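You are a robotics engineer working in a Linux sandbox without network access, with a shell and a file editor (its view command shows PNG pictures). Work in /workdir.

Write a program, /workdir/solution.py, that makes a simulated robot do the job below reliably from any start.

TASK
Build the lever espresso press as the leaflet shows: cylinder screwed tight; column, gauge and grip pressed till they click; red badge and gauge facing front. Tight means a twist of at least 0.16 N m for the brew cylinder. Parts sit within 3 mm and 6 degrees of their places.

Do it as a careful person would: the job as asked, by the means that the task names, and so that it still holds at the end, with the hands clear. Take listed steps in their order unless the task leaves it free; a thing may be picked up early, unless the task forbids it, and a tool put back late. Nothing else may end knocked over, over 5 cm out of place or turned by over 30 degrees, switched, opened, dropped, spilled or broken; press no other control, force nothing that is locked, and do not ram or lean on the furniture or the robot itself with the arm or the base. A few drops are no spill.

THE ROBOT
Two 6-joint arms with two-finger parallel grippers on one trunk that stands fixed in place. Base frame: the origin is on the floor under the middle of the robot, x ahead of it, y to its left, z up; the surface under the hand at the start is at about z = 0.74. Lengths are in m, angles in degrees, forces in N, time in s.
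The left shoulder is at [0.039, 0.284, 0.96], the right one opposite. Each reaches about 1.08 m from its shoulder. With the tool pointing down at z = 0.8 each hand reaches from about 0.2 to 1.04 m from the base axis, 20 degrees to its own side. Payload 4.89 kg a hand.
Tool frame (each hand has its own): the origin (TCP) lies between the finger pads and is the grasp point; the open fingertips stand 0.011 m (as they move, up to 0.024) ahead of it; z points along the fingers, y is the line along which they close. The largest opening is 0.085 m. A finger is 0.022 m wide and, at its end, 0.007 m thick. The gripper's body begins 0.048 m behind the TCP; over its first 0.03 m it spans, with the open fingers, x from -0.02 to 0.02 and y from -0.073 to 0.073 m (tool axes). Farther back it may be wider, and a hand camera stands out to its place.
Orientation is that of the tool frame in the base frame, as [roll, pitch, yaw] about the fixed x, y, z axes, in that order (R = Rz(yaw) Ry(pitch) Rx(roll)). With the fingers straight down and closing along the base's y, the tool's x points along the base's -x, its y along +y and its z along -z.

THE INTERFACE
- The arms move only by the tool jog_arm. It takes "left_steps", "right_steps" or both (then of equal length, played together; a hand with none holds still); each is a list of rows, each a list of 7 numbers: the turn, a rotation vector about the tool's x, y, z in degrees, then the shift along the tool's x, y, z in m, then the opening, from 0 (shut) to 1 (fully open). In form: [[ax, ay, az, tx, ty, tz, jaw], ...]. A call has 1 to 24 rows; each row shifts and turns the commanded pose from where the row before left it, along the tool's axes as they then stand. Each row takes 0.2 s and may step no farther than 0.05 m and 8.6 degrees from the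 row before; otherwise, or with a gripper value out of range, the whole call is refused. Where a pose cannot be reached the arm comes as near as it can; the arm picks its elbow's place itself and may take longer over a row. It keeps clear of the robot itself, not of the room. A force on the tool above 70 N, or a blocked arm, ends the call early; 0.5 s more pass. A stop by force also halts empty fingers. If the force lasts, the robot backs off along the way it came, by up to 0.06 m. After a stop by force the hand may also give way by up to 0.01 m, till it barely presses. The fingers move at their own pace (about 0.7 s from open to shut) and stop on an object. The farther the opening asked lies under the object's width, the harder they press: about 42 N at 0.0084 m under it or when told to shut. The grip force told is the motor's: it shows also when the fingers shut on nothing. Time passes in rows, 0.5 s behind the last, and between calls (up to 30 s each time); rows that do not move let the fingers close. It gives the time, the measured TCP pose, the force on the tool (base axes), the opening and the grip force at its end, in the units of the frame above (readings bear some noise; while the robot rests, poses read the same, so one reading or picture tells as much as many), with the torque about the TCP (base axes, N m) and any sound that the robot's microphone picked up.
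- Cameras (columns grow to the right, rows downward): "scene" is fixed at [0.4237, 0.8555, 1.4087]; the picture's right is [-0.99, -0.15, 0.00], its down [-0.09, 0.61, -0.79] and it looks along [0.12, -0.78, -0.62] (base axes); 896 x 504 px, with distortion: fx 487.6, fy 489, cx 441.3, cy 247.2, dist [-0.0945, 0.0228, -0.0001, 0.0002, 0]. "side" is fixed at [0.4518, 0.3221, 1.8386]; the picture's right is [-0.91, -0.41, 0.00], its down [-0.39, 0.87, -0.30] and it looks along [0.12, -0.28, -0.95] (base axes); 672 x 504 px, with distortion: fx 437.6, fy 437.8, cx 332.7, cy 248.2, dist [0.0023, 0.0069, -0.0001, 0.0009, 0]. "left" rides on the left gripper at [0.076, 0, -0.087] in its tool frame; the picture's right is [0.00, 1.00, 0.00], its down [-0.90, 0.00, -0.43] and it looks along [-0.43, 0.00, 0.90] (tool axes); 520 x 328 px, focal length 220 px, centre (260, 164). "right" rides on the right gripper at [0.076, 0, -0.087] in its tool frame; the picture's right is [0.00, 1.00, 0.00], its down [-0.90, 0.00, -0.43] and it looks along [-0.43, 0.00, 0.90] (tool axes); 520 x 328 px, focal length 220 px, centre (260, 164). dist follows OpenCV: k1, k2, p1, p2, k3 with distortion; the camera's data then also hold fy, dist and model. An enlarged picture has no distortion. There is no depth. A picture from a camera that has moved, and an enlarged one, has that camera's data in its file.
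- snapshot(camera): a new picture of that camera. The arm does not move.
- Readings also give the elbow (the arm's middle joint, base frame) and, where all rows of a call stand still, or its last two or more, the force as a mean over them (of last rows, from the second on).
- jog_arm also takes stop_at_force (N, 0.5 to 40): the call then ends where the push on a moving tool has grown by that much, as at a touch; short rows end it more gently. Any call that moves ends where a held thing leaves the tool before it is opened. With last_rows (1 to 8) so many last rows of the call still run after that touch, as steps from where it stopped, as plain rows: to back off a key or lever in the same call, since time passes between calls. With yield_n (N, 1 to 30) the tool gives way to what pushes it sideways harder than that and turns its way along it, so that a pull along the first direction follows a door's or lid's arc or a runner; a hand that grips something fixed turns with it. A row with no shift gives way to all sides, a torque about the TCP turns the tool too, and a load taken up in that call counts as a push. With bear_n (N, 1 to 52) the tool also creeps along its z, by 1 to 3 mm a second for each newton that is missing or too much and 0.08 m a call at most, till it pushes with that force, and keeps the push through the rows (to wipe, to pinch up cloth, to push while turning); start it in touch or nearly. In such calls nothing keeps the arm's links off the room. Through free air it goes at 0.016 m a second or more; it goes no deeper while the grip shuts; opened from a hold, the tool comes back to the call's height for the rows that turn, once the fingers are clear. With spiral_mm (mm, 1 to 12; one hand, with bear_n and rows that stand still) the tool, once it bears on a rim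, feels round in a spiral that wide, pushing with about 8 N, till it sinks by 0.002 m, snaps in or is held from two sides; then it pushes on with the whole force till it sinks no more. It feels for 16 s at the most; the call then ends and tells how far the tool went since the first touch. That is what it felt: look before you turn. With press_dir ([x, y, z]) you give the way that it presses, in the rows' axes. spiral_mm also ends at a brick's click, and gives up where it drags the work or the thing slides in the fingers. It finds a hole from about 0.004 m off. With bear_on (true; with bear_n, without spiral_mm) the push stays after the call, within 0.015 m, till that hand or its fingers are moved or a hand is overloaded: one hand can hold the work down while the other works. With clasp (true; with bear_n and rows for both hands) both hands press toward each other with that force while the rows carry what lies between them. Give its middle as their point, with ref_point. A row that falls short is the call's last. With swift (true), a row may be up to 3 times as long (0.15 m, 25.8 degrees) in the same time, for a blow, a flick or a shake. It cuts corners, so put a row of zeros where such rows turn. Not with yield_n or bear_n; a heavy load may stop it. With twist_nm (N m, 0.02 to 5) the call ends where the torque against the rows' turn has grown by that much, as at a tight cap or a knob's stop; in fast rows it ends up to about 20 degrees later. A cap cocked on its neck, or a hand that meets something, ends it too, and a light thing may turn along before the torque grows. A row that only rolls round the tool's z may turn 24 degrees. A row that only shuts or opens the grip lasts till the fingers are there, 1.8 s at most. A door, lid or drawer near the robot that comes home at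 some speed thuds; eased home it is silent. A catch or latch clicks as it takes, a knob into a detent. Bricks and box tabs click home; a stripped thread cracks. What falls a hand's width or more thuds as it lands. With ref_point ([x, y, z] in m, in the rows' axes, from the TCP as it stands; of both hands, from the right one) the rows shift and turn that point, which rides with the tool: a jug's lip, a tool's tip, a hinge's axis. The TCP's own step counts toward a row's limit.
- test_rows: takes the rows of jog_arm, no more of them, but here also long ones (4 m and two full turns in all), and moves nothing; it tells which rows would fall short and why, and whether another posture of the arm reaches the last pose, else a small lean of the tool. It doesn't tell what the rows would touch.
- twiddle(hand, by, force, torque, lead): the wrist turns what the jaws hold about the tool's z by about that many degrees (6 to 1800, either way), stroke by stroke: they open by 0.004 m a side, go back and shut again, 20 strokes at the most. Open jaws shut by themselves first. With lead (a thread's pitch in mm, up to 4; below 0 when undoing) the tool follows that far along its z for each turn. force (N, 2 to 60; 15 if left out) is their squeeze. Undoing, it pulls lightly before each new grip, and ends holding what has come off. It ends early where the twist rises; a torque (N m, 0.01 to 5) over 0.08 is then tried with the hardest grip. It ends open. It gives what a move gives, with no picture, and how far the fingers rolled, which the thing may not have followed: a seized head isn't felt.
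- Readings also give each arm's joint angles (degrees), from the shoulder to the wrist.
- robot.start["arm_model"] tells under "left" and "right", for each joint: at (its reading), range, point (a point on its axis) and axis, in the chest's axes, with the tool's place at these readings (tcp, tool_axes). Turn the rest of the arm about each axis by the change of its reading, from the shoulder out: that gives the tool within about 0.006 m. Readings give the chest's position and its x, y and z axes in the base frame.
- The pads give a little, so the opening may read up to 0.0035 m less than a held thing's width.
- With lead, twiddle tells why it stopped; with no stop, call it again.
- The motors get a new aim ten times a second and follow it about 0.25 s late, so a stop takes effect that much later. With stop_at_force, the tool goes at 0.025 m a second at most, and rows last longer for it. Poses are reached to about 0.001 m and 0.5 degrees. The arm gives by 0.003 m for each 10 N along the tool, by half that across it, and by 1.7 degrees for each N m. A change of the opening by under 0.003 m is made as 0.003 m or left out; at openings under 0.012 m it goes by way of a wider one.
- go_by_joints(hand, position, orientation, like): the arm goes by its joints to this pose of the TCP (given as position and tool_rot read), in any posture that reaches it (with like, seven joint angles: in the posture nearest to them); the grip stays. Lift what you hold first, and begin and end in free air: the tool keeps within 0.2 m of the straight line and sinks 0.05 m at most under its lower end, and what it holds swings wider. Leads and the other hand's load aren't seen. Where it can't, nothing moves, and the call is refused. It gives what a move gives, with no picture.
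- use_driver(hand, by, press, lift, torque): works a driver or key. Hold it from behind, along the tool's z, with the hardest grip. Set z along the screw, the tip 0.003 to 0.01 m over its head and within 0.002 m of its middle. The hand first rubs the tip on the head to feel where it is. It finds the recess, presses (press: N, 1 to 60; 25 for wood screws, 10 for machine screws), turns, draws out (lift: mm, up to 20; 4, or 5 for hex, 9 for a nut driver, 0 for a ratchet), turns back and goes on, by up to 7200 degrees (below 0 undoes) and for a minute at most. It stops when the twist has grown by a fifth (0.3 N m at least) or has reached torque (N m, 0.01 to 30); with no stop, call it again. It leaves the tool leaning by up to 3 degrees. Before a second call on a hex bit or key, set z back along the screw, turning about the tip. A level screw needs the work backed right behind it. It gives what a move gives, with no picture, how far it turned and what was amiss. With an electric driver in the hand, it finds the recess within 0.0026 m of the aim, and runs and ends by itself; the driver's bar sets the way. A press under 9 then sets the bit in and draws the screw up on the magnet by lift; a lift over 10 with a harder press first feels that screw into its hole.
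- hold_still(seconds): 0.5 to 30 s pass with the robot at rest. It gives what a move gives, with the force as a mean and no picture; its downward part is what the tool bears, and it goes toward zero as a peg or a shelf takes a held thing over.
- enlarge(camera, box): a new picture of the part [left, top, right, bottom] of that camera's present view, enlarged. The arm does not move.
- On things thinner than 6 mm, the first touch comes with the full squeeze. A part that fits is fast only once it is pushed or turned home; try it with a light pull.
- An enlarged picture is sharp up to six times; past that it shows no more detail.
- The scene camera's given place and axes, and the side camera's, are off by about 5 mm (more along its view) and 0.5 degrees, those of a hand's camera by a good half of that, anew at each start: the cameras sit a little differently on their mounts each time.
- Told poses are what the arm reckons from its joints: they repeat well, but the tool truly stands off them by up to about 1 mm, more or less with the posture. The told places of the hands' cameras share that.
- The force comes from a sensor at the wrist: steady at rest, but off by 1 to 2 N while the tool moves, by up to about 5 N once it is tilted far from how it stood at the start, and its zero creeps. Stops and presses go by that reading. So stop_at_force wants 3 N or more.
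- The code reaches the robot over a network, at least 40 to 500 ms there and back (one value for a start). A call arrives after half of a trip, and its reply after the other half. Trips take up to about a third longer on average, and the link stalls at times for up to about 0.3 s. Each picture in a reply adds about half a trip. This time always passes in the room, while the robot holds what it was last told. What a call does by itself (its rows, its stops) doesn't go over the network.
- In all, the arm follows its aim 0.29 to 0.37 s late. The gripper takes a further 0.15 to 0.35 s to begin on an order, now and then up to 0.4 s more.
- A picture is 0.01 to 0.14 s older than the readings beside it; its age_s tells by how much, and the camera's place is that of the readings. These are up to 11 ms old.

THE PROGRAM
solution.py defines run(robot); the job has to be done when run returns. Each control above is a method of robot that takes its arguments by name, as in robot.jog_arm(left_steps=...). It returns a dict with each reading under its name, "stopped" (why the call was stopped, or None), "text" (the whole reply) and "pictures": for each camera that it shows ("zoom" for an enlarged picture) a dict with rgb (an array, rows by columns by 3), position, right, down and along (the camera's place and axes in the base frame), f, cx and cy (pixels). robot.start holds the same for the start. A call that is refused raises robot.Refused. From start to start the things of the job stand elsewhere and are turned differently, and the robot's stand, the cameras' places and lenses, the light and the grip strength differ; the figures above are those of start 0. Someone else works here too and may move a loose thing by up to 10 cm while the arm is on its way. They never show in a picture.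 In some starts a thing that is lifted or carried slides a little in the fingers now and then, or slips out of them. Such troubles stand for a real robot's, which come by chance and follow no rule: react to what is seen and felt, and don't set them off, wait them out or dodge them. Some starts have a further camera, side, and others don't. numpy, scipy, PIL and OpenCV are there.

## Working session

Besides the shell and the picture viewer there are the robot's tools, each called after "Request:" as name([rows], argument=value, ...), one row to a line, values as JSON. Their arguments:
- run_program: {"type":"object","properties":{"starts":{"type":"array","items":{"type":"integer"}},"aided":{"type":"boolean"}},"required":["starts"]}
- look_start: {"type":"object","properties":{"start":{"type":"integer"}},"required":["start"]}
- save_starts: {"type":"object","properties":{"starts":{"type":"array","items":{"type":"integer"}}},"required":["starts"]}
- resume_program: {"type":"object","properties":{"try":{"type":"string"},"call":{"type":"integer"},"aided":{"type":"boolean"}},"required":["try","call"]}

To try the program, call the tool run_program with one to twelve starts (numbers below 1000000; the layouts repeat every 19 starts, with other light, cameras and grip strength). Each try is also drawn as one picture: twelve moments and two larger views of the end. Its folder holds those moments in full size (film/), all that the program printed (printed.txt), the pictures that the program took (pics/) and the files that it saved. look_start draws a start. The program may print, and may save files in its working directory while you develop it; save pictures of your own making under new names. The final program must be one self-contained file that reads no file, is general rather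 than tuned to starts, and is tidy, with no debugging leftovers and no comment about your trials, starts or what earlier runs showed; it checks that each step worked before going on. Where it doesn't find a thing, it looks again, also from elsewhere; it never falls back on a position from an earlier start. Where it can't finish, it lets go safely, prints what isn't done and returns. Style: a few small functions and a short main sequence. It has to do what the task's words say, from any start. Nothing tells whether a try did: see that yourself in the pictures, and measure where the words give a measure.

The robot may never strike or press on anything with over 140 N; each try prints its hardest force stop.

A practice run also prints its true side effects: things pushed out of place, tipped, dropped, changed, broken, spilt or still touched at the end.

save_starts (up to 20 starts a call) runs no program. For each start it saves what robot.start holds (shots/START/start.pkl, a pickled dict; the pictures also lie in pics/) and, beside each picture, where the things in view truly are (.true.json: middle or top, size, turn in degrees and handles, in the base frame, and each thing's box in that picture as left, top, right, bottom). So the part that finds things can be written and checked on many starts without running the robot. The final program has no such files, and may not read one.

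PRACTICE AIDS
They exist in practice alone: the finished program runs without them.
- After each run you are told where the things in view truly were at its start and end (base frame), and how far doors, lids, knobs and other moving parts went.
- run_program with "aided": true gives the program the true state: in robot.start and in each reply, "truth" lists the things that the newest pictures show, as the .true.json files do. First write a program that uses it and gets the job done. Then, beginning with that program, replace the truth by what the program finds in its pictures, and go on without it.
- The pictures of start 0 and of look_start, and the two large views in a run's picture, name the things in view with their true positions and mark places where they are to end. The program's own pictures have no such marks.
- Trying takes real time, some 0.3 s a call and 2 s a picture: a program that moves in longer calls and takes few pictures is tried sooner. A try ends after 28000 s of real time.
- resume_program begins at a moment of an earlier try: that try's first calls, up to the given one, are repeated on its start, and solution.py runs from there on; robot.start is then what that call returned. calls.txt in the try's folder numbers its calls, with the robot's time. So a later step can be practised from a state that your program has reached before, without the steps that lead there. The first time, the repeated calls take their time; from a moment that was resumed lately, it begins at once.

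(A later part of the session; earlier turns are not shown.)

```bash
cd /workdir && cat src/b_parts.py src/c_arm.py
```

```text
# ---------------------------------------------------------------- the things (mm; x right, y back, z up as built)

TABLE, BOARD = 0.74, 0.749
SHAPES = {
    'foot': Shape(box('green', 59.7, 92.1, 0, 15.9),
                  loft('green', [(23.1, 21.1, 16), (23.1, 21.1, 50), (15.3, 13.3, 50), (15.3, 13.3, 16)], (0, 57.5, 0)),
                  loft('green', [(32, 43.7, 16), (32, 43.7, 19), (28.6, 41, 19), (28.6, 41, 16)], (0, -17.5, 0))),
    'pan': Shape(loft('black', [(0, 0, 0), (27.6, 39.5, 0), (27.6, 39.5, 16), (25.4, 37.3, 16), (25.4, 37.3, 3),
                                (0, 0, 3)])),
    'grate': Shape(*[box('steel', 27.8, 2.35, 5.1, 9, (0, 9.375 * i, 0)) for i in range(-4, 5)],
                   *[box('steel', 1.4, 35.5, 0, 5.1, (x, 0, 0)) for x in (-22.7, 22.7)]),
    'beaker': Shape(rod('yellow', [(18.1, 0), (20.7, 3.7), (26, 15.4), (26, 50.3), (23, 50.3), (23, 15.4), (17, 3.8)])),
    'column': Shape(box('steel', 14.9, 12.8, 0, 186), box('black', 19.8, 17.8, 86, 93.8),
                    *[box('steel', 4.3, 12.8, 186, 210, (x, 0, 0)) for x in (-10.6, 10.6)],
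                    box('steel', 6.3, 1.4, 186, 210, (0, 11.4, 0)),
                    *[rod('black', [(3.3, x - 4.3), (3.3, x + 4.3)], (0, 0, 198), X) for x in (-10.6, 10.6)]),
    'arm': Shape(loft('green', [(21.1, 19.2, 0), (21.1, 19.2, 34), (15.3, 13.3, 34), (15.3, 13.3, 0)], (0, 75, 0)),
                 loft('green', [(32.5, 0), (32.5, 20), (29.7, 20), (29.7, 13.2), (21.4, 13.2), (21.4, 0)]),
                 box('green', 11.8, 13, 0, 13.9, (0, 43, 0)), box('green', 17, 7.8, 0, 10.7, (47.7, 0, 0)),
                 loft('brass', [(8, 10.7), (8, 20), (4.2, 20), (3.3, 10.7)], (56, 0, 0))),
    'basket': Shape(rod('steel', [(20.6, 0), (20.6, 22), (24.7, 22), (24.7, 31), (18, 31), (18, 4)])),
    'plate': Shape(rod('brass', [(16.7, 0), (16.7, 5), (23.6, 5), (23.6, 9)])),
    'cylinder': Shape(loft('copper', [(28.7, 0), (28.7, 17), (25.6, 17), (25.6, 55), (24.6, 56), (20.6, 56),
                                      (19.6, 55), (19.6, 0)])),
    'sleeve': Shape(loft('black', [(29.5, 0), (29.5, 30), (26.1, 30), (26.1, 0)])),
    'piston': Shape(rod('black', [(19.1, 0), (19.1, 13), (7.4, 13), (7.4, 64), (6.5, 65)]),
                    *[loft('red', [(19.15, z), (19.15, z + 2.2)]) for z in (3.2, 7.4)]),
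    'gauge': Shape(rod('steel', [(2.9, 0), (2.9, 8), (7, 8), (7, 20)]),
                   rod('steel', [(19.1, -9), (20.1, -8), (20.1, 8), (19.1, 9)], (0, 0, 38), Y)),
    'lever': Shape(box('steel', 5.8, 9.6, 0, 119.5), rod('steel', [(4.9, 119.5), (4.9, 158)]),
                   rod('black', [(3.3, -5.8), (3.3, 5.8)], (0, 0, 9.5), X)),
    'pin': Shape(rod('brass', [(8.85, 0), (8.85, 15.6)]), rod('steel', [(3, 15.6), (3, 44)])),
    'grip': Shape(rod('brown', [(5.4, 39), (5.8, 0), (12.9, 0), (12.9, 75), (9.9, 80)])),
    'frame board': Shape(box('board', 130, 140, 0, 9),
                         loft('board', [(21, 19, 9), (21, 19, 34), (15.5, 13.5, 34), (15.5, 13.5, 9)], (-80, 75, 0)),
                         spacing=4 * MM),
    'lever board': Shape(box('board', 130, 140, 0, 9),
                         loft('board', [(9.5, 9), (9.5, 19), (3.3, 19), (3.3, 9)], (89, -2, 0)), spacing=4 * MM),
    'leaflet': Shape(box('paper', 210, 15, 0, 1, (0, 15, 0)), spacing=8 * MM),
    'table': Shape(box('wood', 600, 120, -30, 0, (0, -280, 0)), spacing=12 * MM),
}
# What has to be kept clear of where only a part of it is looked for: walls, shelf and the leaning sheet.
BULK = {
    'table': Shape(box('wall', 50, 900, -700, 900, (650, 0, 0)), box('wall', 900, 50, -700, 900, (0, 450, 0)),
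                   box('wall', 900, 150, 660, 900, (0, 260, 0)), box('wall', 900, 400, -30, 0), spacing=0.1),
    'leaflet': Shape(*[box('paper', 225, 100 - z / 5, z, z + 55, (0, 92 + z / 5, 0)) for z in range(0, 275, 55)],
                     spacing=0.1),
}
BOARDS = ('frame board', 'lever board')  # from left to right
ROUND = ('beaker', 'basket', 'plate', 'cylinder', 'sleeve', 'piston', 'pin', 'grip')
TWOFOLD = ('pan', 'grate', 'lever')
# Which of its axes may point up while a thing lies loose, in the order in which the things are sought.
RESTS = {'foot': [Z], 'arm': [Z, -Z], 'beaker': [Z, Y, -Z], 'cylinder': [Z, Y, -Z], 'column': [Y, -Y, X, -X],
         'grate': [Z, -Z], 'pan': [Z, -Z], 'grip': [Y], 'lever': [Y, X], 'basket': [Z, Y, -Z], 'sleeve': [Z, Y],
         'plate': [Z, -Z], 'piston': [Z, Y - Z / 5], 'gauge': [Y, -Y], 'pin': [Y, Z]}
# Mean and spread of log(red / green), log(blue / green) and log brightness, against the table's.
COLOURS = {'wood': (0.09, -0.04, 0.1, 0.04, 0.05, 0.25), 'board': (-0.17, 0.23, 0.15, 0.03, 0.04, 0.25),
           'steel': (-0.09, 0.18, 0.45, 0.05, 0.06, 0.45), 'black': (-0.08, 0.18, -0.75, 0.07, 0.07, 0.3),
           'green': (-0.5, -0.02, -0.1, 0.16, 0.1, 0.4), 'yellow': (0.07, -0.9, 0.05, 0.1, 0.45, 0.4),
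           'brass': (0.1, -0.65, 0.15, 0.13, 0.2, 0.5), 'brown': (0.23, -0.05, -0.35, 0.08, 0.1, 0.3),
           'copper': (0.4, -0.2, -0.25, 0.15, 0.15, 0.5), 'red': (0.6, 0.05, -0.4, 0.25, 0.2, 0.5),
           'paper': (-0.06, 0.08, 0.35, 0.04, 0.06, 0.35), 'floor': (0.02, 0.02, -0.45, 0.03, 0.04, 0.4)}


def fingertip(width):
    """How far (mm) the fingertips stand ahead of the tool's origin at this opening (mm)."""
    return np.sqrt(57.15 ** 2 - (width / 2 - 5) ** 2) - 32


@lru_cache(None)
def gripper(width):
    tip, w = fingertip(width), width / 2
    fingers = [solid for s in (-1, 1) for solid in (
        box('black', 11, 3.5, tip - 37.5, tip, (0, s * (w + 3.5), 0)),
        box('black', 8, 3, tip - 40, tip - 7, (0, s * (w + 10), 0)),
        box('black', 15, 16, -50, tip - 39, (0, s * (w + 17), 0)),
        box('black', 15, 15, -60, tip - 52, (0, s * (43 + width / 5), 0)))]
    return Shape(*fingers, box('black', 21, 65 + width / 7, -100, -49), rod('black', [(42, -200), (42, -100)]),
                 box('black', 14, 17, -124, -82, (-43, 0, 0)), box('black', 32, 18, -122, -80, (69, 0, 0)),
                 spacing=3.1 * MM)


# ---------------------------------------------------------------- the arms

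DOWN = np.diag([-1.0, 1.0, -1.0, 1.0])
CAMERA = frame((0.076, 0, -0.087), (-0.9033, 0, -0.429), (-0.429, 0, 0.9033))
JOINT_RANGE = np.array([(-90, 105), (12, 156), (-60, 265), (22, 158), (-171, 171)])
LINK_RADII = (0.065, 0.065, 0.055, 0.055, 0.05)
TRUNK = Shape(box('black', 110, 520, 0, 830, (50, 0, 0)), spacing=0.1)


def solve_arm(side, tool):
    """Wrist angles (heading, pitch, roll, spin), the corners of the arm, and whether the pose is in reach."""
    base, z = np.array([0.06, 0.42 * side, 0.96]), tool[:3, 2]
    wrist = tool[:3, 3] - 0.242 * z
    d = wrist - base
    heading = np.arctan2(d[1], d[0]) + side * np.arcsin(min(0.134 / np.hypot(d[0], d[1]), 1))
    ahead = np.array([np.cos(heading), np.sin(heading), 0])
    left = np.array([-ahead[1], ahead[0], 0])
    link = unit(np.cross(z, left))
    r, h = (d - 0.1 * link) @ ahead, (d - 0.1 * link) @ Z
    bend = np.arccos(np.clip((r * r + h * h - 0.425 ** 2 - 0.392 ** 2) / (2 * 0.425 * 0.392), -1, 1))
    lift = np.arctan2(r, h) - np.arctan2(0.392 * np.sin(bend), 0.425 + 0.392 * np.cos(bend))
    pitch, roll = np.arctan2(-link[2], link @ ahead), np.arcsin(np.clip(z @ left, -1, 1))
    spin = np.arctan2(np.cross(link, tool[:3, 0]) @ z, -link @ tool[:3, 0])
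    q = np.degrees([lift, bend, lift + bend - pitch, np.pi / 2 - roll, spin])
    elbow = base + 0.425 * (np.sin(lift) * ahead + np.cos(lift) * Z)
    inward, knee = -side * left, wrist - 0.1 * link
    corners = [base + 0.138 * inward, elbow + 0.138 * inward, elbow + 0.007 * inward, knee - 0.127 * inward, knee, wrist]
    ok = r > 0.1 and ((q > JOINT_RANGE[:, 0]) & (q < JOINT_RANGE[:, 1])).all()
    return np.array([heading, pitch, roll, spin]), np.array(corners), ok


def line(side, A, B, step=0.04, degrees=7.0):
    """Poses from A to B: straight for the tool's origin, even for the wrist's joints."""
    a, b = solve_arm(side, A)[0], solve_arm(side, B)[0]
    heading, pitch, roll, spin = np.degrees(np.abs(b - a))
    n = int(max(1, np.ceil(gap(A, B)[0] / step), np.ceil((heading + spin + np.hypot(pitch, roll)) / degrees)))
    wrists = [a + (b - a) * t for t in np.arange(1, n + 1) / n]
    return [pose((A + (B - A) * k / n)[:3, 3], Rotation.from_euler('ZYX', w[:3]).as_matrix())
            @ turn(Z, np.degrees(w[3])) @ DOWN for k, w in enumerate(wrists, 1)]


def arm_blocks(side, tool, jaw):
    corners, hand = solve_arm(side, tool)[1], gripper(round(jaw))
    frames = [frame((a + b) / 2, (1, 2, 9), b - a) for a, b in zip(corners, corners[1:])]
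    sizes = [(r, r, norm(b - a) / 2 + r, r) for a, b, r in zip(corners, corners[1:], LINK_RADII)]
    return np.concatenate([frames, tool @ hand.frames]), np.concatenate([sizes, hand.sizes])


def blocks_of(where):
    """The blocks of the things at these poses; the table brings the room's walls and the robot's trunk."""
    things = [(BULK.get(name, SHAPES[name]), T) for name, T in where.items()] + [(TRUNK, np.eye(4))]
    return np.concatenate([T @ s.frames for s, T in things]), np.concatenate([s.sizes for s, _ in things])


def join(*blocks):
    return tuple(map(np.concatenate, zip(*blocks)))


def least_distance(points, blocks):
    rough = distances(points[::12], *blocks).min(1)
    near = rough < rough.min() + 0.025
    return distances(points, blocks[0][near], blocks[1][near]).min()


def clearance(side, tool, jaw, blocks, load=()):
    """Room (m) between the blocks and an arm with its load (points in the tool's frame); -1 out of reach."""
    _, corners, ok = solve_arm(side, tool)
    if not ok:
        return -1.0
    links = np.vstack([np.linspace(a, b, 6) for a, b in zip(corners[1:], corners[2:])])
    room = (distances(links, *blocks) - np.repeat(LINK_RADII[1:], 6)).min() - 0.015
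    points = np.vstack([gripper(round(jaw)).hull, *load])
    return room if room < 0 else min(room, least_distance(apply(tool, points), blocks))


class Hand:
    """One arm with its gripper and camera. `where` holds the poses of all things and is shared by both hands."""

    def __init__(self, robot, name, where):
        self.robot, self.name, self.where, self.side = robot, name, where, 1 if name == 'left' else -1
        self.home = pose((0.38, 0.42 if name == 'left' else -0.35, 1.08)) @ DOWN
        self.jaw, self.mount, self.other, self.held, self.grasp = 85, np.eye(4), None, None, None
        self.read(robot.start)

    def read(self, reply):
        rot = Rotation.from_euler('xyz', reply[self.name + '_tool_rot'], degrees=True).as_matrix()
        self.tool, self.width = pose(reply[self.name + '_position'], rot), reply[self.name + '_grip_width'] / MM
        self.force = np.array(reply[self.name + '_force'])
        if self.held:
            self.where[self.held] = self.tool @ self.grasp

    def jog(self, path, still=0, **how):
        """Runs through these poses, then stands for `still` rows. Returns the last reply."""
        steps = [inv(a) @ b for a, b in zip([self.tool, *path], path)] + [np.eye(4)] * still
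        rows = [[*Rotation.from_matrix(s[:3, :3]).as_rotvec(degrees=True).tolist(), *s[:3, 3].tolist(), self.jaw / 85]
                for s in steps]
        for k in range(0, len(rows), 24):
            reply = self.robot.jog_arm(**{self.name + '_steps': rows[k:k + 24]}, **how)
            self.read(reply)
            if reply['stopped']:
                break
        return reply

    def slide(self, goal, step=0.04, **how):
        return self.jog(line(self.side, self.tool, goal, step), **how)

    def set_jaw(self, width):
        self.jaw = float(np.clip(width, 0, 85))
        self.jog([], still=1)

    def obstacles(self, skip=()):
        things = {name: T for name, T in self.where.items() if name != self.held and name not in skip}
        return join(blocks_of(things), arm_blocks(self.other.side, self.other.tool, self.other.width))

    def route(self, goal):
        """Corners of a free way to the goal, as low as the things on the way allow."""
        blocks, load = self.obstacles(), [apply(self.grasp, SHAPES[self.held].hull)] if self.held else []
        ends = [(T, clearance(self.side, T, self.width, blocks, load)) for T in (self.tool, goal)]

        def free(T):
            wanted = min(0.02, *(room - 0.002 + 0.3 * gap(T, end)[0] for end, room in ends))
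            return clearance(self.side, T, self.width, blocks, load) > max(wanted, -0.5)

        def raised(T, height):
            return pose(Z * max(height - T[2, 3], 0)) @ T
        heights = min(self.tool[2, 3], goal[2, 3]) + np.array([0.04, 0.08, 0.13, 0.2, 0.27, 0.34])
        ways = [[]] + [[raised(self.tool, h), raised(goal, h)] for h in heights]
        middles = [pose((x, y * self.side, z)) @ DOWN for z, x, y in product((1.05, 1.15), (0.55, 0.4), (0.15, 0.35))]
        ways += [[raised(self.tool, h), T, raised(goal, h)] for T in middles for h in heights[::2]]
        for way in ways:
            legs = zip([self.tool, *way], [*way, goal])
            if all(free(T) for A, B in legs for T in line(self.side, A, B, 0.025, 9)):
                return [*way, goal]
        return None

    def go(self, goal):
        way = self.route(goal)
        if not way:
            raise Trouble(f'no free way for the {self.name} hand')
        for corner in way:
            if max(np.divide(gap(self.tool, corner), (0.3 * MM, 0.2))) > 1 and self.slide(corner)['stopped']:
                raise Trouble(f'the {self.name} hand was stopped on its way')
```

```bash
cd /workdir && cat src/d_vision.py src/e_search.py
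```

```text
# ---------------------------------------------------------------- fitting shapes to pictures

class View:
    """A hand camera's picture, with the grippers as they stood."""

    def __init__(self, picture, hand):
        self.hand, self.rgb, self.f = hand, picture['rgb'], picture['f']
        self.centre = np.array([picture['cx'], picture['cy']]) - 0.5
        self.told = frame(picture['position'], picture['down'], picture['along'])
        self.image = cv2.GaussianBlur(np.sqrt(self.rgb.astype(np.float32) + 4), (0, 0), 0.8)
        self.grain = 0.4 + 2.5 * np.median(norm(self.image[:, 2:] - self.image[:, :-2], axis=2))
        self.grippers = [(gripper(round(min(h.width, 85))), h.tool) for h in (hand, hand.other)]

    @cached_property
    def tints(self):
        """Per pixel: log(red / green), log(blue / green) and log brightness, against the table's."""
        log = np.log(cv2.blur(self.rgb, (3, 3)) + 4.0) - self.hand.table_colour
        return np.dstack([log[..., 0] - log[..., 1], log[..., 2] - log[..., 1], log.mean(2)]).astype(np.float32)

    @property
    def camera(self):
        return self.told @ self.hand.mount

    def pixels(self, points):
        return points[..., :2] / np.maximum(points[..., 2:], 1e-3) * self.f + self.centre

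    def inside(self, uv, margin=3):
        return ((uv > margin) & (uv < np.array(self.rgb.shape[1::-1]) - 1 - margin)).all(-1)

    def triangles(self, where):
        """All that may hide something, in the camera's frame."""
        things = [(SHAPES[name], T) for name, T in where.items() if name not in BULK] + self.grippers
        tris = np.concatenate([apply(inv(self.camera) @ T, shape.tris) for shape, T in things])
        return tris[tris[..., 2].min(1) > 0.02]


SLIDES = np.array([s for s in product(np.linspace(-1, 1, 15), repeat=2) if norm(s) < 1.01])
LOOSE, FLAT = (10, 10, 10, 10, 10, 10), (0.03, 0.03, 10, 10, 10, 0.1)


def edge_profiles(view, uv, along, span):
    """Offsets s (px) across the edges at uv and, for each edge and offset, how steeply the picture changes there."""
    s = np.arange(-np.ceil(span) - 2, np.ceil(span) + 2.1, 0.5)
    across = uv[:, None] + s[:, None] * (along[:, ::-1] * (1, -1))[:, None]
    profile = sum(cv2.remap(view.image, (across + t * along[:, None]).astype(np.float32), None, cv2.INTER_LINEAR,
                            borderMode=cv2.BORDER_REPLICATE) for t in (-3, -1, 1, 3)) / 4
    return s[:-4] + 1, norm(profile[:, 4:] - profile[:, :-4], axis=2) / view.grain


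def match_edges(view, points, tangents, weights, reach):
    """Pairs edge points (camera frame) with edges in the picture: their planes of sight, strength and weight."""
    uv = view.pixels(points)
    along = view.pixels(points + tangents * MM) - uv
    weights = weights * view.inside(uv) * (norm(along, axis=1) > 0.3 * MM * view.f / points[:, 2])
    span = max(reach * view.f / max(np.median(points[:, 2]), 0.05), 2.5)
    normal, rows = unit(along[:, ::-1] * (1, -1)), np.arange(len(uv))
    s, slope = edge_profiles(view, uv, unit(along), span)
    s, low, mid, high = s[1:-1], slope[:, :-2], slope[:, 1:-1], slope[:, 2:]
    peaks = np.where((mid >= low) & (mid > high), mid ** 2 / (mid ** 2 + 1), 0).astype(np.float32)
    # The slide of the whole outline that meets the most edges tells each point where to look.
    blurred = cv2.GaussianBlur(cv2.dilate(peaks, np.ones((1, int(span / 4) * 2 + 1))), (0, 1), 1 + span / 5)
    offsets = SLIDES * span @ normal.T
    support = blurred[rows, np.rint((offsets - s[0]) * 2).astype(int).clip(0, len(s) - 1)] @ weights
    expected = offsets[(support * (1 - 0.15 * (SLIDES ** 2).sum(1))).argmax()]
    best = rows, (peaks * np.exp(-6 * ((s - expected[:, None]) / span) ** 2)).argmax(1)
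    offset = s[best[1]] + 0.25 * ((low - high) / np.minimum(low - 2 * mid + high, -1e-6))[best].clip(-2, 2)
    found = (uv + offset[:, None] * normal - view.centre) / view.f
    strength = peaks[best] / (1 + (3 * (offset - expected) / span) ** 2) ** 2
    return unit(np.column_stack([normal, -(normal * found).sum(1)])), peaks[best], weights, strength


def visible_edges(view, where, names):
    """Points, tangents and weights (base frame) of the edges of these things that the view should show."""
    tris, rows = view.triangles(where), []
    for name in names:
        shape, T = SHAPES[name], where[name]
        k = shape.edges(inv(view.camera) @ T, tris)
        rows.append(np.column_stack([apply(T, shape.points[k]), shape.tangents[k] @ T[:3, :3].T, shape.weights[k]]))
    return np.vstack(rows)


def fit(views, where, groups, reaches, doubt=LOOSE, slack=(0.05, 0.2), calibrate=False):
    """Moves each group of things, as one body, till its edges lie on those in the views.

    reaches (mm): how far edges are sought, round by round. doubt (degrees about, mm along the base's axes) and
    slack (degrees, mm): how far a group and a camera may be off. Returns the share and the amount of edge found.
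    """
    hands = list({view.hand: None for view in views})
    mounts = [hand.mount for hand in hands]
    centres = [apply(where[group[0]], SHAPES[group[0]].middle) for group in groups]
    spread = (np.array([doubt] * len(groups) + [np.repeat(slack, 3)] * len(hands)) * np.repeat([np.pi / 180, MM], 3)).ravel()
    total = np.zeros(len(spread))
    for reach in np.array(reaches) * MM:
        seen = [[visible_edges(view, where, group) for group in groups] for view in views]
        moves = [np.eye(4) for _ in groups]
        for _ in range(3):
            H, b, score = np.diag(spread ** -2.0), total / spread ** 2, np.zeros((len(groups), 2))
            for (v, view), g in product(enumerate(views), range(len(groups))):
                edges, C = seen[v][g], view.camera
                if len(edges):
                    points = apply(moves[g], edges[:, :3])
                    local = apply(inv(C), points)
                    planes, strength, weight, trust = match_edges(view, local, edges[:, 3:6] @ (inv(C) @ moves[g])[:3, :3].T, edges[:, 6], reach)
                    miss, normals = (planes * local).sum(1), planes @ C[:3, :3].T
                    J = np.hstack([np.cross(points - centres[g], normals), normals, np.cross(planes, local), -planes])
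                    k = np.r_[6 * g + np.arange(6), 6 * (len(groups) + hands.index(view.hand)) + np.arange(6)]
                    blur = np.maximum(0.4 * MM, np.abs(local[:, 2]) / view.f)
                    w = weight * trust / (2 * blur) ** 2
                    H[np.ix_(k, k)] += J.T @ (J * w[:, None])
                    b[k] += J.T @ (w * miss)
                    score[g] += (weight * strength) @ (np.abs(miss) < blur), weight.sum()
            step = -np.linalg.solve(H, b)
            total += step
            moves = [twist(x, centre) @ move for x, centre, move in zip(step.reshape(-1, 6), centres, moves)]
            for hand, x in zip(hands, step.reshape(-1, 6)[len(groups):]):
                hand.mount = hand.mount @ twist(x)
        for group, move in zip(groups, moves):
            where.update({name: move @ where[name] for name in group})
    if not calibrate:
        for hand, mount in zip(hands, mounts):
            hand.mount = mount
    return score[:, 0] / (score[:, 1] + 10), score[:, 0] / len(views)


def shoot(hand, centre, radius):
    """An enlarged picture of the ball round centre."""
    x, y, z = apply(inv(hand.tool @ CAMERA), centre)
    half = np.clip(radius * 220 / max(z, 0.01), 27.4, 163) * np.array([520 / 328, 1])
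    middle = np.clip(np.array([x, y]) * 220 / max(z, 0.01) + (260, 164), half, (520, 328) - half)
    reply = hand.robot.enlarge(camera=hand.name, box=[*(middle - half).tolist(), *(middle + half).tolist()])
    return View(reply['pictures']['zoom'], hand)


def aim(eye, centre, up=X):
    """The tool's pose that puts its camera at eye, looking at centre."""
    return frame(eye, up, centre - eye) @ inv(CAMERA)


def look(hand, centre, radius, count=2, distance=0.3, slants=(25, 38), ups=(X, X + Y, X - Y)):
    """Views of the ball round centre from `count` different sides."""
    rays = [turn(Z, a)[:3, :3] @ turn(Y, s)[:3, 2] for a, s in product(range(0, 360, 30), slants)]
    options = [(ray, aim(centre + ray * distance, centre, up)) for ray, up in product(rays, ups)]
    blocks, views, used = hand.obstacles(), [], []
    while len(views) < count:
        options.sort(key=lambda o: gap(hand.tool, o[1])[0] + 0.004 * (gap(hand.tool, o[1])[1] + angle(o[1][:3, 2], -Z)))
        for ray, T in options:
            sight = centre + np.linspace(radius + 0.02, distance, 12)[:, None] * ray
            if (all(angle(ray, other) > 34 for other in used) and distances(sight, *blocks).min() > 0.01
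                    and clearance(hand.side, T, hand.width, blocks) > 0.025 and hand.route(T)):
                hand.go(T)
                views.append(shoot(hand, centre, radius))
                used.append(ray)
                break
        else:
            break
    return views


# ---------------------------------------------------------------- searching the table

def likeness(tints, colour):
    """From 0 to 1: how well these tints suit a colour, and how much better than the background."""
    def near(name):
        mean, spread = np.split(np.float32(COLOURS[name]), 2)
        return np.exp(-0.5 * (((tints - mean) / spread) ** 2).sum(-1))
    return near(colour) / (near(colour) + 0.03 + 0.5 * sum(map(near, {'wood', 'board', 'floor'} - {colour})))


class Layers:
    """The views laid over each other in level planes: an edge or colour stays sharp at its true height."""

    def __init__(self, views, where, low=(0.15, -0.76), high=(1.1, 0.66), cell=3 * MM):
        self.low, self.cell, self.size = np.array(low), cell, np.rint(np.subtract(high, low) / cell).astype(int)
        self.levels, self.tints, self.edges, self.maps = TABLE + np.arange(0, 0.081, 2.6 * cell), [], [], {}
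        self.open = np.ones(self.size, bool)
        images = [cv2.GaussianBlur(np.dstack([view.image, view.tints]), (0, 0), view.f * cell) for view in views]
        for z in self.levels:
            total = sum(self.lay(view, image, z) for view, image in zip(views, images))
            mean = (total[..., :5] / np.maximum(total[..., 5:], 1)).astype(np.float32)
            self.tints.append(mean[..., :3])
            self.edges.append(cv2.GaussianBlur(mean[..., 3:], (0, 0), 0.7))
            self.open &= total[..., 5] + (z > TABLE) > 0
        for name, T in where.items():
            self.erase(name, T)

    def lay(self, view, image, z):
        """Per cell: tint, edge direction (as a doubled angle) and 1, all where the view covers it."""
        cells = np.dstack([*(np.indices(self.size) * self.cell + self.low[:, None, None]), np.full(self.size, z)])
        uv = view.pixels(apply(inv(view.camera), cells)).astype(np.float32)
        flat = np.dstack([cv2.remap(part.copy(), uv, None, cv2.INTER_LINEAR) for part in np.split(image, 2, 2)])
        dx, dy = np.gradient(flat[..., :3], axis=(0, 1))
        xx, yy, xy = (dx * dx).sum(2), (dy * dy).sum(2), (dx * dy).sum(2)
        scale = xx + yy + 0.45 ** 2
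        values = np.dstack([flat[..., 3:], (yy - xx) / scale, -2 * xy / scale, np.ones_like(xx)])
        return values * view.inside(uv, 5)[..., None]

    def map(self, level, kind):
        """How well each cell of a level suits a colour, or an edge in one of twelve directions."""
        if (level, kind) not in self.maps:
            if kind in COLOURS:
                values = likeness(self.tints[level], kind)
            else:
                values = self.edges[level] @ np.float32([np.cos(kind * np.pi / 6), np.sin(kind * np.pi / 6)])
            self.maps[level, kind] = values * self.open
        return self.maps[level, kind]

    def scores(self, points, kinds, weights):
        """For each cell: how well these samples suit when they are shifted there."""
        total, (n, m) = np.zeros(self.size, np.float32), self.size
        levels = np.abs(points[:, 2:] - self.levels).argmin(1)
        for (i, j), level, kind, weight in zip(np.rint(points[:, :2] / self.cell).astype(int), levels, kinds, weights):
            if abs(i) < n and abs(j) < m:
                part = total[max(-i, 0):n - max(i, 0), max(-j, 0):m - max(j, 0)]
                cv2.scaleAdd(self.map(level, kind)[max(i, 0):n + min(i, 0), max(j, 0):m + min(j, 0)], weight, part, part)
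        return total

    def guesses(self, name, T, yaws):
        """The best place, and its score, of a thing that rests like T, for each of these turns."""
        shape, eye = SHAPES[name], pose(Z * (TABLE + 0.5)) @ DOWN @ T
        tris = apply(eye, shape.tris)
        edges = spread_out(shape.edges(eye, tris), 56 + int(150 * shape.radius), shape.weights)
        skin = np.flatnonzero(in_sight(apply(eye, shape.skin), tris) & (shape.normals @ T[2, :3] > 0.3))[:20]
        weights = [1 / len(edges)] * len(edges) + [0.5 / len(skin)] * len(skin)
        for yaw in yaws:
            P = turn(Z, yaw) @ T
            along = shape.tangents[edges] @ P[:3, :3].T
            kinds = np.rint(np.arctan2(along[:, 1], along[:, 0]) * 12 / np.pi).astype(int) % 12
            points = apply(P, np.vstack([shape.points[edges], shape.skin[skin]]))
            scores = self.scores(points, [*kinds, *shape.colours[skin]], weights)
            cell = np.unravel_index(scores.argmax(), scores.shape)
            yield scores[cell], pose((*(self.low + np.array(cell) * self.cell), 0)) @ P

    def outline(self, points):
        """The cells that these points span, and those next to them."""
        cells = ((points[:, :2] - self.low) / self.cell)[:, ::-1].astype(np.int32)
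        mask = cv2.fillConvexPoly(np.zeros(self.size, np.uint8), cv2.convexHull(cells), 1)
        return cv2.dilate(mask, np.ones((3, 3))) > 0

    def erase(self, name, T):
        """Takes a known thing out of the search, or for the table all that lies beyond it."""
        if name == 'table':
            self.open &= self.outline(apply(T, np.array([*product((-0.6, 0.6), (-0.42, 0.4), [0])])))
        elif name not in ('foot', *BOARDS):
            self.open &= ~self.outline(apply(T, BULK.get(name, SHAPES[name]).hull))
        self.maps = {}


def spread_out(indices, count, weights):
    total = np.cumsum(weights[indices])
    return indices[np.searchsorted(total, (np.arange(count) + 0.5) / count * total[-1])]


def resting(name, up, height=TABLE):
    """The pose of a thing that has its middle over the origin and this axis up, and touches that height."""
    T = inv(frame((0, 0, 0), X + Y if abs(up[2]) > 0.5 else Z, up)) @ pose(-SHAPES[name].middle)
    return pose(Z * (height - apply(T, SHAPES[name].points)[:, 2].min())) @ T


def candidates(layers, name):
    """A few likely poses of a loose part for each way that it may rest, no two alike."""
    shape, kept = SHAPES[name], []
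    for up in RESTS[name]:
        upright = name in ROUND and abs(up[2]) == 1
        span = 180 if name in TWOFOLD and abs(up[2]) == 1 else 360
        yaws = [0] if upright else np.arange(0, span, min(15, 0.45 / shape.radius))
        found = [*layers.guesses(name, resting(name, up, TABLE if name == 'foot' else BOARD - 0.003), yaws)]
        for lean in (0.25, 0.5) if upright else ():
            found += layers.guesses(name, resting(name, up + lean * X), range(0, 360, 45))
        wanted = len(kept) + (2 if kept and up[2] < -0.5 else 4)
        for _, T in sorted(found, key=lambda guess: -guess[0]):
            if len(kept) < wanted and all(max(np.divide(offset(name, T, P), (0.005, 18))) > 1 for P in kept):
                kept.append(T)
    return kept


def symmetries(name, count=24):
    n = count if name in ROUND else 2 if name in TWOFOLD else 1
    return [turn(Z, 360 * k / n) for k in range(n)]


def offset(name, A, B):
    """Distance and angle between two poses of a part, not counting turns that leave it the same."""
    distance = norm(apply(A, SHAPES[name].middle) - apply(B, SHAPES[name].middle))
    return distance, angle(A[:3, 2], B[:3, 2]) if name in ROUND else min(gap(A @ S, B)[1] for S in symmetries(name))


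def colour_match(views, where, name):
    """How well the colours of a thing show in the views; each colour counts alike."""
    shape, scores = SHAPES[name], {}
    for view in views:
        points = apply(inv(view.camera) @ where[name], shape.skin)
        uv = view.pixels(points)
        seen = view.inside(uv) & in_sight(points, view.triangles(where))
        for colour in set(shape.colours[seen]):
            u, v = np.rint(uv[seen & (shape.colours == colour)]).astype(int).T
            scores.setdefault(colour, []).extend(likeness(view.tints[v, u], colour))
    return np.mean([np.mean(s) for s in scores.values() if len(s) > 5] or [0])


def best_fit(views, where, name, starts, doubt=LOOSE):
    """Fits a thing from each of these poses and keeps the best. Returns how well its edges and colours suit."""
    results = []
    for T in starts:
        middle = apply(T, SHAPES[name].middle)
        showing = [view for view in views if view.inside(view.pixels(apply(inv(view.camera), middle)), 15)]
        showing = sorted(showing, key=lambda view: norm(view.camera[:3, 3] - middle) / view.f)[:4]
        nearby = {other: P for other, P in where.items() if gap(P, T)[0] < 0.25} | {name: T}
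        if showing:
            (share,), (amount,) = fit(showing, nearby, [[name]], (10, 5, 2.5, 1.2), doubt)
            colours = colour_match(showing, nearby, name)
            usual = (0.09 if RESTS[name][0][2] else 0.04) * nearby[name][2, :3] @ RESTS[name][0]
            results.append((share + 0.4 * colours + 0.25 * np.log(amount + 1) + usual, nearby[name], share, colours))
    _, where[name], share, colours = max(results, key=lambda result: result[0], default=(0, starts[0], 0, 0))
    global DEBUG; DEBUG = results
    return share, colours


def find_furniture(views, where):
    """Finds the table, the leaflet, the two boards and the foot."""
    layers, boards = Layers(views, {}), []

    def best(name, swing):
        guesses = layers.guesses(name, pose(Z * TABLE), range(-90 - swing, -89 + swing, 3))
        return max(guesses, key=lambda guess: guess[0])[1]
    for name, swing in (('table', 0), ('leaflet', 36)):
        where[name] = best(name, swing)
        layers.erase(name, where[name])
    best_fit(views, where, 'foot', candidates(layers, 'foot'), FLAT)
    for name in BOARDS:
        boards.append(best(name, 21))
        layers.open &= ~layers.outline(apply(boards[-1], SHAPES[name].hull))
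        layers.maps = {}
    where.update(zip(BOARDS, sorted(boards, key=lambda T: -T[1, 3])))


def find_parts(views, where, names):
    """Finds these loose parts, each in the room that the ones before it leave."""
    before = {name: where.pop(name) for name in names if name in where}
    layers = Layers(views, where)
    for name in names:
        starts = candidates(layers, name) + [T for other, T in before.items() if other == name]
        if best_fit(views, where, name, starts, FLAT if name == 'foot' else LOOSE)[0] > 0.45:
            layers.erase(name, where[name])


def find_near(views, where, name):
    """Finds a part in close views of the place where it is thought to be."""
    old = where.pop(name)
    middle, reach = apply(old, SHAPES[name].middle)[:2], SHAPES[name].radius + 0.035
    layers = Layers(views, {}, middle - reach, middle + reach, 1.7 * MM)
    return best_fit(views, where, name, [old, *candidates(layers, name)], FLAT if name == 'foot' else LOOSE)
```

```bash
cd /workdir && cat dev/dbg.py dev/mk.sh dev/lib.py dev/e4.py dev/det.py dev/fake.py dev/mont.py; head -60 truth_tab.txt
```

```text
# ---- dev helpers
import pickle, time
TRUE={'foot':'press foot','pan':'drip pan','grate':'drip grate','beaker':'enamel beaker','column':'column','arm':'brew arm','basket':'press basket','plate':'shower plate','cylinder':'brew cylinder','sleeve':'heat sleeve','piston':'piston','gauge':'pressure gauge','lever':'lever','pin':'hinge pin','grip':'lever grip','frame board':'frame board','lever board':'lever board','leaflet':'press leaflet'}
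NAME={v:k for k,v in TRUE.items()}
def from_truth(n,t):
    R=turn(Z,t['yaw'])@turn(X,t['tilt'])
    return pose(np.array(t['centre'])-R[:3,:3]@SHAPES[n].middle,R[:3,:3])
class Spy:
    """records pictures + truth"""
    def __init__(s,robot):
        s.robot=robot; s.start=robot.start; s.Refused=robot.Refused; s.truth={}; s.log=[]; s.state={}; s.tag=''; s.note(robot.start)
    def note(s,r):
        for t in r.get('truth') or []:
            if t['name'] in NAME: s.truth[NAME[t['name']]]=t
        s.state.update({k:v for k,v in r.items() if k.startswith(('left_','right_','clock'))})
    def __getattr__(s,name):
        def call(**kw):
            r=getattr(s.robot,name)(**kw); s.note(r)
            if name in('enlarge','snapshot'):
                s.log.append(dict(tag=s.tag,hand=kw['camera'],picture=list(r['pictures'].values())[0],state=dict(s.state),truth={NAME[t['name']]:t for t in r.get('truth') or [] if t['name'] in NAME}))
            return r
        return call
def draw(view, where, names, scale=1, gamma=0.75):
    im = cv2.resize((255 * (view.rgb / 255.) ** gamma).astype(np.uint8), None, fx=scale, fy=scale, interpolation=cv2.INTER_CUBIC)
    if names:
        uv = (view.pixels(apply(inv(view.camera), visible_edges(view, where, names)[:, :3])) + 0.5) * scale - 0.5
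        for u, v in uv:
            if abs(u) < 5000 and abs(v) < 5000: cv2.circle(im, (int(u * 16), int(v * 16)), 12, (255, 0, 255), -1, cv2.LINE_AA, 4)
    return im
def two_hands(robot):
    where={}
    L,R=Hand(robot,'left',where),Hand(robot,'right',where); L.other,R.other=R,L
    return where,L,R
def replay(log):
    class Rb: start=log[0]['state']
    where,L,R=two_hands(Rb); views=[]
    for e in log:
        L.read(e['state']); R.read(e['state'])
        v=View(e['picture'],L if e['hand']=='left' else R); v.tag=e['tag']; v.truth=e['truth']; views.append(v)
    return where,L,R,views
#!/bin/bash
cd /workdir; cat src/*.py dev/dbg.py "$1" > solution.py
import sys,glob,os
sys.path.insert(0,'dev')
from mont import mont
exec(''.join(open(f).read() for f in sorted(glob.glob('src/*.py')))+open('dev/dbg.py').read())
np.set_printoptions(suppress=True,precision=2,linewidth=180)
def load(run):
    truth,log=pickle.load(open(f'{run}/data.pkl','rb'))
    where,L,R,views=replay(log)
    w,L.mount,R.mount=pickle.load(open('dev/gt.pkl','rb'))[run]; where.update(w)
    return truth,where,L,R,views
RUNS=sorted(glob.glob('runs/009_*')+glob.glob('runs/010_*'))
def run(robot):
    robot=Spy(robot); where,L,R=two_hands(robot)
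    where['table']=pose((0.8,0.0,TABLE))@turn(Z,-90)
    try:
        R.go(R.home); robot.tag='survey'
        for h,ys in [(L,[0.42,0.15]),(R,[-0.1,-0.35])]:
            for k,y in enumerate(ys):
                for x in [0.3,0.5,0.7][::1-2*k]:
                    c=np.array([x,y,1.18])
                    h.slide(aim(c,c+[0.1,0,-0.44]))
                    robot.enlarge(camera=h.name,box=[87,20,433,238])
            h.slide(h.home)
        for n,t in robot.truth.items(): where[n]=from_truth(n,t)
        where['table']=pose((where['lever'][0,3]+0.12,where['lever board'][1,3]+0.28 if 'lever board' in where else 0,TABLE))@turn(Z,-90)
        if 'leaflet' not in where: where['leaflet']=pose((where['lever'][0,3]+0.26,where['lever'][1,3]-0.04,TABLE))@turn(Z,-90)
        for h,names in [(L,['foot','pan','grate','beaker','column','arm']),(R,['foot','basket','plate','cylinder','sleeve','piston','gauge','lever','pin','grip'])]:
            for n in names:
                robot.tag=n; t=time.time()
                c=apply(where[n],SHAPES[n].middle)
                if n=='foot': v=[v for up,d,k in((Y,0.22,1),(X,0.36,2),(-Y,0.22,1)) for v in look(h,c,0.11,k,d,ups=(up,))]
                else: v=look(h,c,SHAPES[n].radius+0.012)
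                if len(v)<1+3*(n=='foot'): print(n,len(v),round(time.time()-t,1))
            h.go(h.home)
    finally:
        pickle.dump((robot.truth,robot.log),open('data.pkl','wb'))
exec(open('dev/lib.py').read())
def flips(name,T):
    m=SHAPES[name].middle
    return [T@twist(np.r_[np.radians(a)*ax,0,0,0],m) for ax,a in([(X,0),(X,180)]+([(Z,180),(Y,180),(Z,90),(Z,-90)] if name in('column','gauge','lever') else []))]
for run in RUNS[int(sys.argv[1])::2]:
    truth,gt,L,R,views=load(run); t0=time.time(); L.mount=R.mount=np.eye(4)
    sv=[v for v in views if v.tag=='survey']
    for h in(L,R): h.table_colour=np.median(np.log(np.vstack([v.rgb.reshape(-1,3)[::50] for v in sv if v.hand is h])+4.),0).astype(np.float32)
    where={}; q=find_furniture(sv,where)
    fit([v for v in views if v.tag in('foot','survey')],where,[[n] for n in('foot',*BOARDS)],(16,10,6,3,2,1),FLAT,slack=(0.6,4),calibrate=True)
    print(run,where['table'][:2,3],[round(gap(where[n],gt[n])[0]*1000) for n in('foot',*BOARDS)],(apply(where['leaflet'],(0,.096,0))[:2]-truth['leaflet']['centre'][:2])*1000 if 'leaflet' in truth else '',end=' ')
    find_parts(sv,where,list(RESTS)[1:]); out=[]; t1=time.time()
    for n in list(RESTS)[1:]:
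        d,a=offset(n,where[n],gt[n])
        if d>.005 or a>15: out.append(f"{n}({d*1000:.0f},{a:.0f})")
    print('survey:',*out,'t',round(t1-t0)); out=[]
    for n in list(RESTS)[1:]:
        vs=[v for v in views if v.tag==n]
        if not vs: continue
        where[n]=where[n] if offset(n,where[n],gt[n])[0]<0.03 else gt[n]@shift(5,5,5)@turn(Z,70); q=find_near(vs,where,n); d,a=offset(n,where[n],gt[n])
        right=max([r[0] for r in DEBUG if offset(n,r[1],gt[n])[1]<20],default=0); wrong=max([r[0] for r in DEBUG if offset(n,r[1],gt[n])[1]>40],default=0)
        if d>.003 or a>8 or q[0]<.55 or right-wrong<.05: out.append(f"{n[:4]} {q[0]*100:.0f}/{q[1]*100:.0f}{(right-wrong)*100:+.0f}"+(f" BAD({d*1000:.0f},{a:.0f})" if d>.003 or a>8 else ''))
    print('   close:',*out,round(time.time()-t1),flush=True)
import sys,pickle,json,glob,time,numpy as np
from scipy.spatial.transform import Rotation
class Fake:
    class Refused(Exception): pass
    def __init__(s,n):
        s.start=pickle.load(open(f'shots/{n}/start.pkl','rb')); d={}
        for f in glob.glob(f'shots/{n}/pics/*.true.json'):
            for x in json.load(open(f))['things']: d[x['name']]=x
        s.start['truth']=list(d.values()); s.st={k:v for k,v in s.start.items() if k.startswith(('left','right'))}; s.rows=0; s.calls=0
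    def jog_arm(s,**kw):
        s.calls+=1
        for h in('left','right'):
            R=Rotation.from_euler('xyz',s.st[h+'_tool_rot'],degrees=True); p=np.array(s.st[h+'_position'])
            for r in kw.get(h+'_steps',[]):
                assert np.linalg.norm(r[:3])<8.6 and np.linalg.norm(r[3:6])<.05,r
                p=p+R.apply(r[3:6]); R=R*Rotation.from_rotvec(r[:3],degrees=True); s.rows+=1; s.st[h+'_grip_width']=r[6]*.085
            s.st[h+'_tool_rot']=R.as_euler('xyz',degrees=True); s.st[h+'_position']=p
        return dict(s.st,stopped=None,text='')
    def enlarge(s,camera,box): return dict(pictures={'zoom':s.start['pictures'][camera]})
from PIL import Image
import numpy as np
def mont(ims,cols,out,scale=1):
    ims=[Image.fromarray(i) if isinstance(i,np.ndarray) else (Image.open(i) if isinstance(i,str) else i) for i in ims]
    if scale!=1: ims=[i.resize((int(i.width*scale),int(i.height*scale)),Image.LANCZOS) for i in ims]
    w=max(i.width for i in ims); h=max(i.height for i in ims)
    W=Image.new('RGB',(w*cols,h*((len(ims)+cols-1)//cols)))
    for k,i in enumerate(ims): W.paste(i,((k%cols)*w,(k//cols)*h))
    W.save(out)
start 0
   brew arm         [0.801, 0.232, 0.766] [0.098, 0.127, 0.034] 23.0 0 [0.749, 0.783] 
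   brew cylinder    [0.567, -0.219, 0.777] [0.057, 0.057, 0.056] 158.0 0 [0.749, 0.805] 
   column           [0.661, 0.284, 0.766] [0.04, 0.036, 0.21] -153.0 92 [0.744, 0.789] 
   drip grate       [0.533, 0.433, 0.75] [0.056, 0.08, 0.009] 114.0 10 [0.739, 0.761] 
   drip pan         [0.656, 0.421, 0.757] [0.056, 0.08, 0.016] 158.0 0 [0.749, 0.765] 
   enamel beaker    [0.465, 0.251, 0.765] [0.052, 0.051, 0.05] 85.0 90 [0.74, 0.791] 
   frame board      [0.67, 0.31, 0.757] [0.26, 0.28, 0.034] -93.0 0 [0.74, 0.774] 
   heat sleeve      [0.625, -0.1, 0.762] [0.059, 0.059, 0.03] -7.0 14 [0.739, 0.784] 
   hinge pin        [0.766, -0.298, 0.758] [0.018, 0.018, 0.044] -180.0 90 [0.747, 0.768] 
   lever            [0.713, -0.224, 0.759] [0.012, 0.019, 0.158] 0.0 90 [0.749, 0.768] 
   lever grip       [0.766, -0.177, 0.762] [0.026, 0.026, 0.08] 0.0 90 [0.747, 0.777] 
   piston           [0.668, -0.261, 0.782] [0.038, 0.038, 0.065] 152.0 0 [0.749, 0.814] 
   press basket     [0.507, -0.113, 0.762] [0.049, 0.049, 0.031] -32.0 26 [0.734, 0.791] 
   press foot       [0.715, 0.055, 0.765] [0.12, 0.185, 0.05] -104.0 0 [0.74, 0.79] 
   pressure gauge   [0.805, -0.369, 0.754] [0.04, 0.018, 0.058] -142.0 75 [0.731, 0.777] 
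   shower plate     [0.688, -0.353, 0.753] [0.047, 0.047, 0.009] 128.0 0 [0.749, 0.758] 
start 1
   brew arm         [0.735, 0.244, 0.766] [0.098, 0.127, 0.034] -61.0 0 [0.749, 0.783] 
   brew cylinder    [0.638, -0.344, 0.777] [0.057, 0.057, 0.056] -53.0 0 [0.749, 0.805] 
   column           [0.835, 0.394, 0.763] [0.04, 0.036, 0.21] -31.0 87 [0.736, 0.79] 
   drip grate       [0.597, 0.318, 0.753] [0.056, 0.08, 0.009] -90.0 0 [0.749, 0.758] 
   drip pan         [0.616, 0.45, 0.757] [0.056, 0.08, 0.016] 6.0 12 [0.74, 0.773] 
   enamel beaker    [0.56, 0.217, 0.774] [0.052, 0.051, 0.05] 75.0 0 [0.749, 0.799] 
   heat sleeve      [0.703, -0.163, 0.764] [0.059, 0.059, 0.03] -89.0 0 [0.749, 0.779] 
   hinge pin        [0.826, -0.308, 0.758] [0.018, 0.018, 0.044] -179.0 90 [0.747, 0.768] 
   lever            [0.772, -0.234, 0.759] [0.012, 0.019, 0.158] 1.0 90 [0.749, 0.768] 
   lever board      [0.714, -0.251, 0.749] [0.26, 0.28, 0.019] -89.0 0 [0.74, 0.759] 
   lever grip       [0.824, -0.186, 0.762] [0.026, 0.026, 0.08] 1.0 90 [0.747, 0.777] 
   piston           [0.69, -0.243, 0.782] [0.038, 0.038, 0.065] 96.0 0 [0.749, 0.814] 
   press basket     [0.607, -0.157, 0.764] [0.049, 0.049, 0.031] 61.0 0 [0.749, 0.78] 
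   press foot       [0.774, 0.033, 0.765] [0.12, 0.185, 0.05] 42.0 0 [0.74, 0.79] 
   pressure gauge   [0.796, -0.361, 0.758] [0.04, 0.018, 0.058] 8.0 90 [0.749, 0.767] 
   shower plate     [0.614, -0.247, 0.753] [0.047, 0.047, 0.009] -89.0 0 [0.749, 0.758] 
start 2
   brew arm         [0.82, 0.258, 0.766] [0.098, 0.127, 0.034] 68.0 0 [0.749, 0.783] 
   brew cylinder    [0.61, -0.381, 0.773] [0.057, 0.057, 0.056] -87.0 12 [0.738, 0.809] 
   column           [0.651, 0.384, 0.766] [0.04, 0.036, 0.21] -39.0 92 [0.744, 0.789] 
   drip grate       [0.769, 0.423, 0.749] [0.056, 0.08, 0.009] -95.0 11 [0.739, 0.759] 
   drip pan         [0.585, 0.444, 0.756] [0.056, 0.08, 0.016] 158.0 11 [0.74, 0.773] 
   enamel beaker    [0.591, 0.134, 0.765] [0.052, 0.051, 0.05] -19.0 88 [0.738, 0.793] 
   heat sleeve      [0.655, -0.123, 0.764] [0.059, 0.059, 0.03] 170.0 0 [0.749, 0.779] 
   hinge pin        [0.846, -0.287, 0.758] [0.018, 0.018, 0.044] -176.0 90 [0.747, 0.768] 
   lever            [0.789, -0.216, 0.759] [0.012, 0.019, 0.158] 4.0 90 [0.749, 0.768] 
   lever board      [0.732, -0.235, 0.749] [0.26, 0.28, 0.019] -86.0 0 [0.74, 0.759] 
   lever grip       [0.839, -0.166, 0.762] [0.026, 0.026, 0.08] 3.0 90 [0.747, 0.777] 
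   piston           [0.735, -0.056, 0.763] [0.038, 0.038, 0.065] -177.0 82 [0.732, 0.794] 
   press basket     [0.813, -0.357, 0.764] [0.049, 0.049, 0.031] -115.0 0 [0.749, 0.78] 
   press foot       [0.705, 0.034, 0.765] [0.12, 0.185, 0.05] -107.0 0 [0.74, 0.79] 
   pressure gauge   [0.704, -0.357, 0.758] [0.04, 0.018, 0.058] 42.0 90 [0.749, 0.767] 
   shower plate     [0.646, -0.202, 0.753] [0.047, 0.047, 0.009] -70.0 0 [0.749, 0.758] 
start 3
   brew arm         [0.673, 0.216, 0.766] [0.098, 0.127, 0.034] -130.0 0 [0.749, 0.783] 
   brew cylinder    [0.478, -0.291, 0.777] [0.057, 0.057, 0.056] -98.0 0 [0.749, 0.805] 
   column           [0.671, 0.33, 0.766] [0.04, 0.036, 0.21] 85.0 94 [0.741, 0.791] 
   drip grate       [0.521, 0.275, 0.753] [0.056, 0.08, 0.009] -137.0 0 [0.749, 0.758] 
   drip pan         [0.456, 0.411, 0.757] [0.056, 0.08, 0.016] 173.0 0 [0.749, 0.765] 
   enamel beaker    [0.484, 0.181, 0.774] [0.052, 0.051, 0.05] -107.0 0 [0.749, 0.799] 
   frame board      [0.588, 0.302, 0.757] [0.26, 0.28, 0.034] -92.0 0 [0.74, 0.774] 
   heat sleeve      [0.574, -0.146, 0.764] [0.059, 0.059, 0.03] -98.0 0 [0.749, 0.779] 
```

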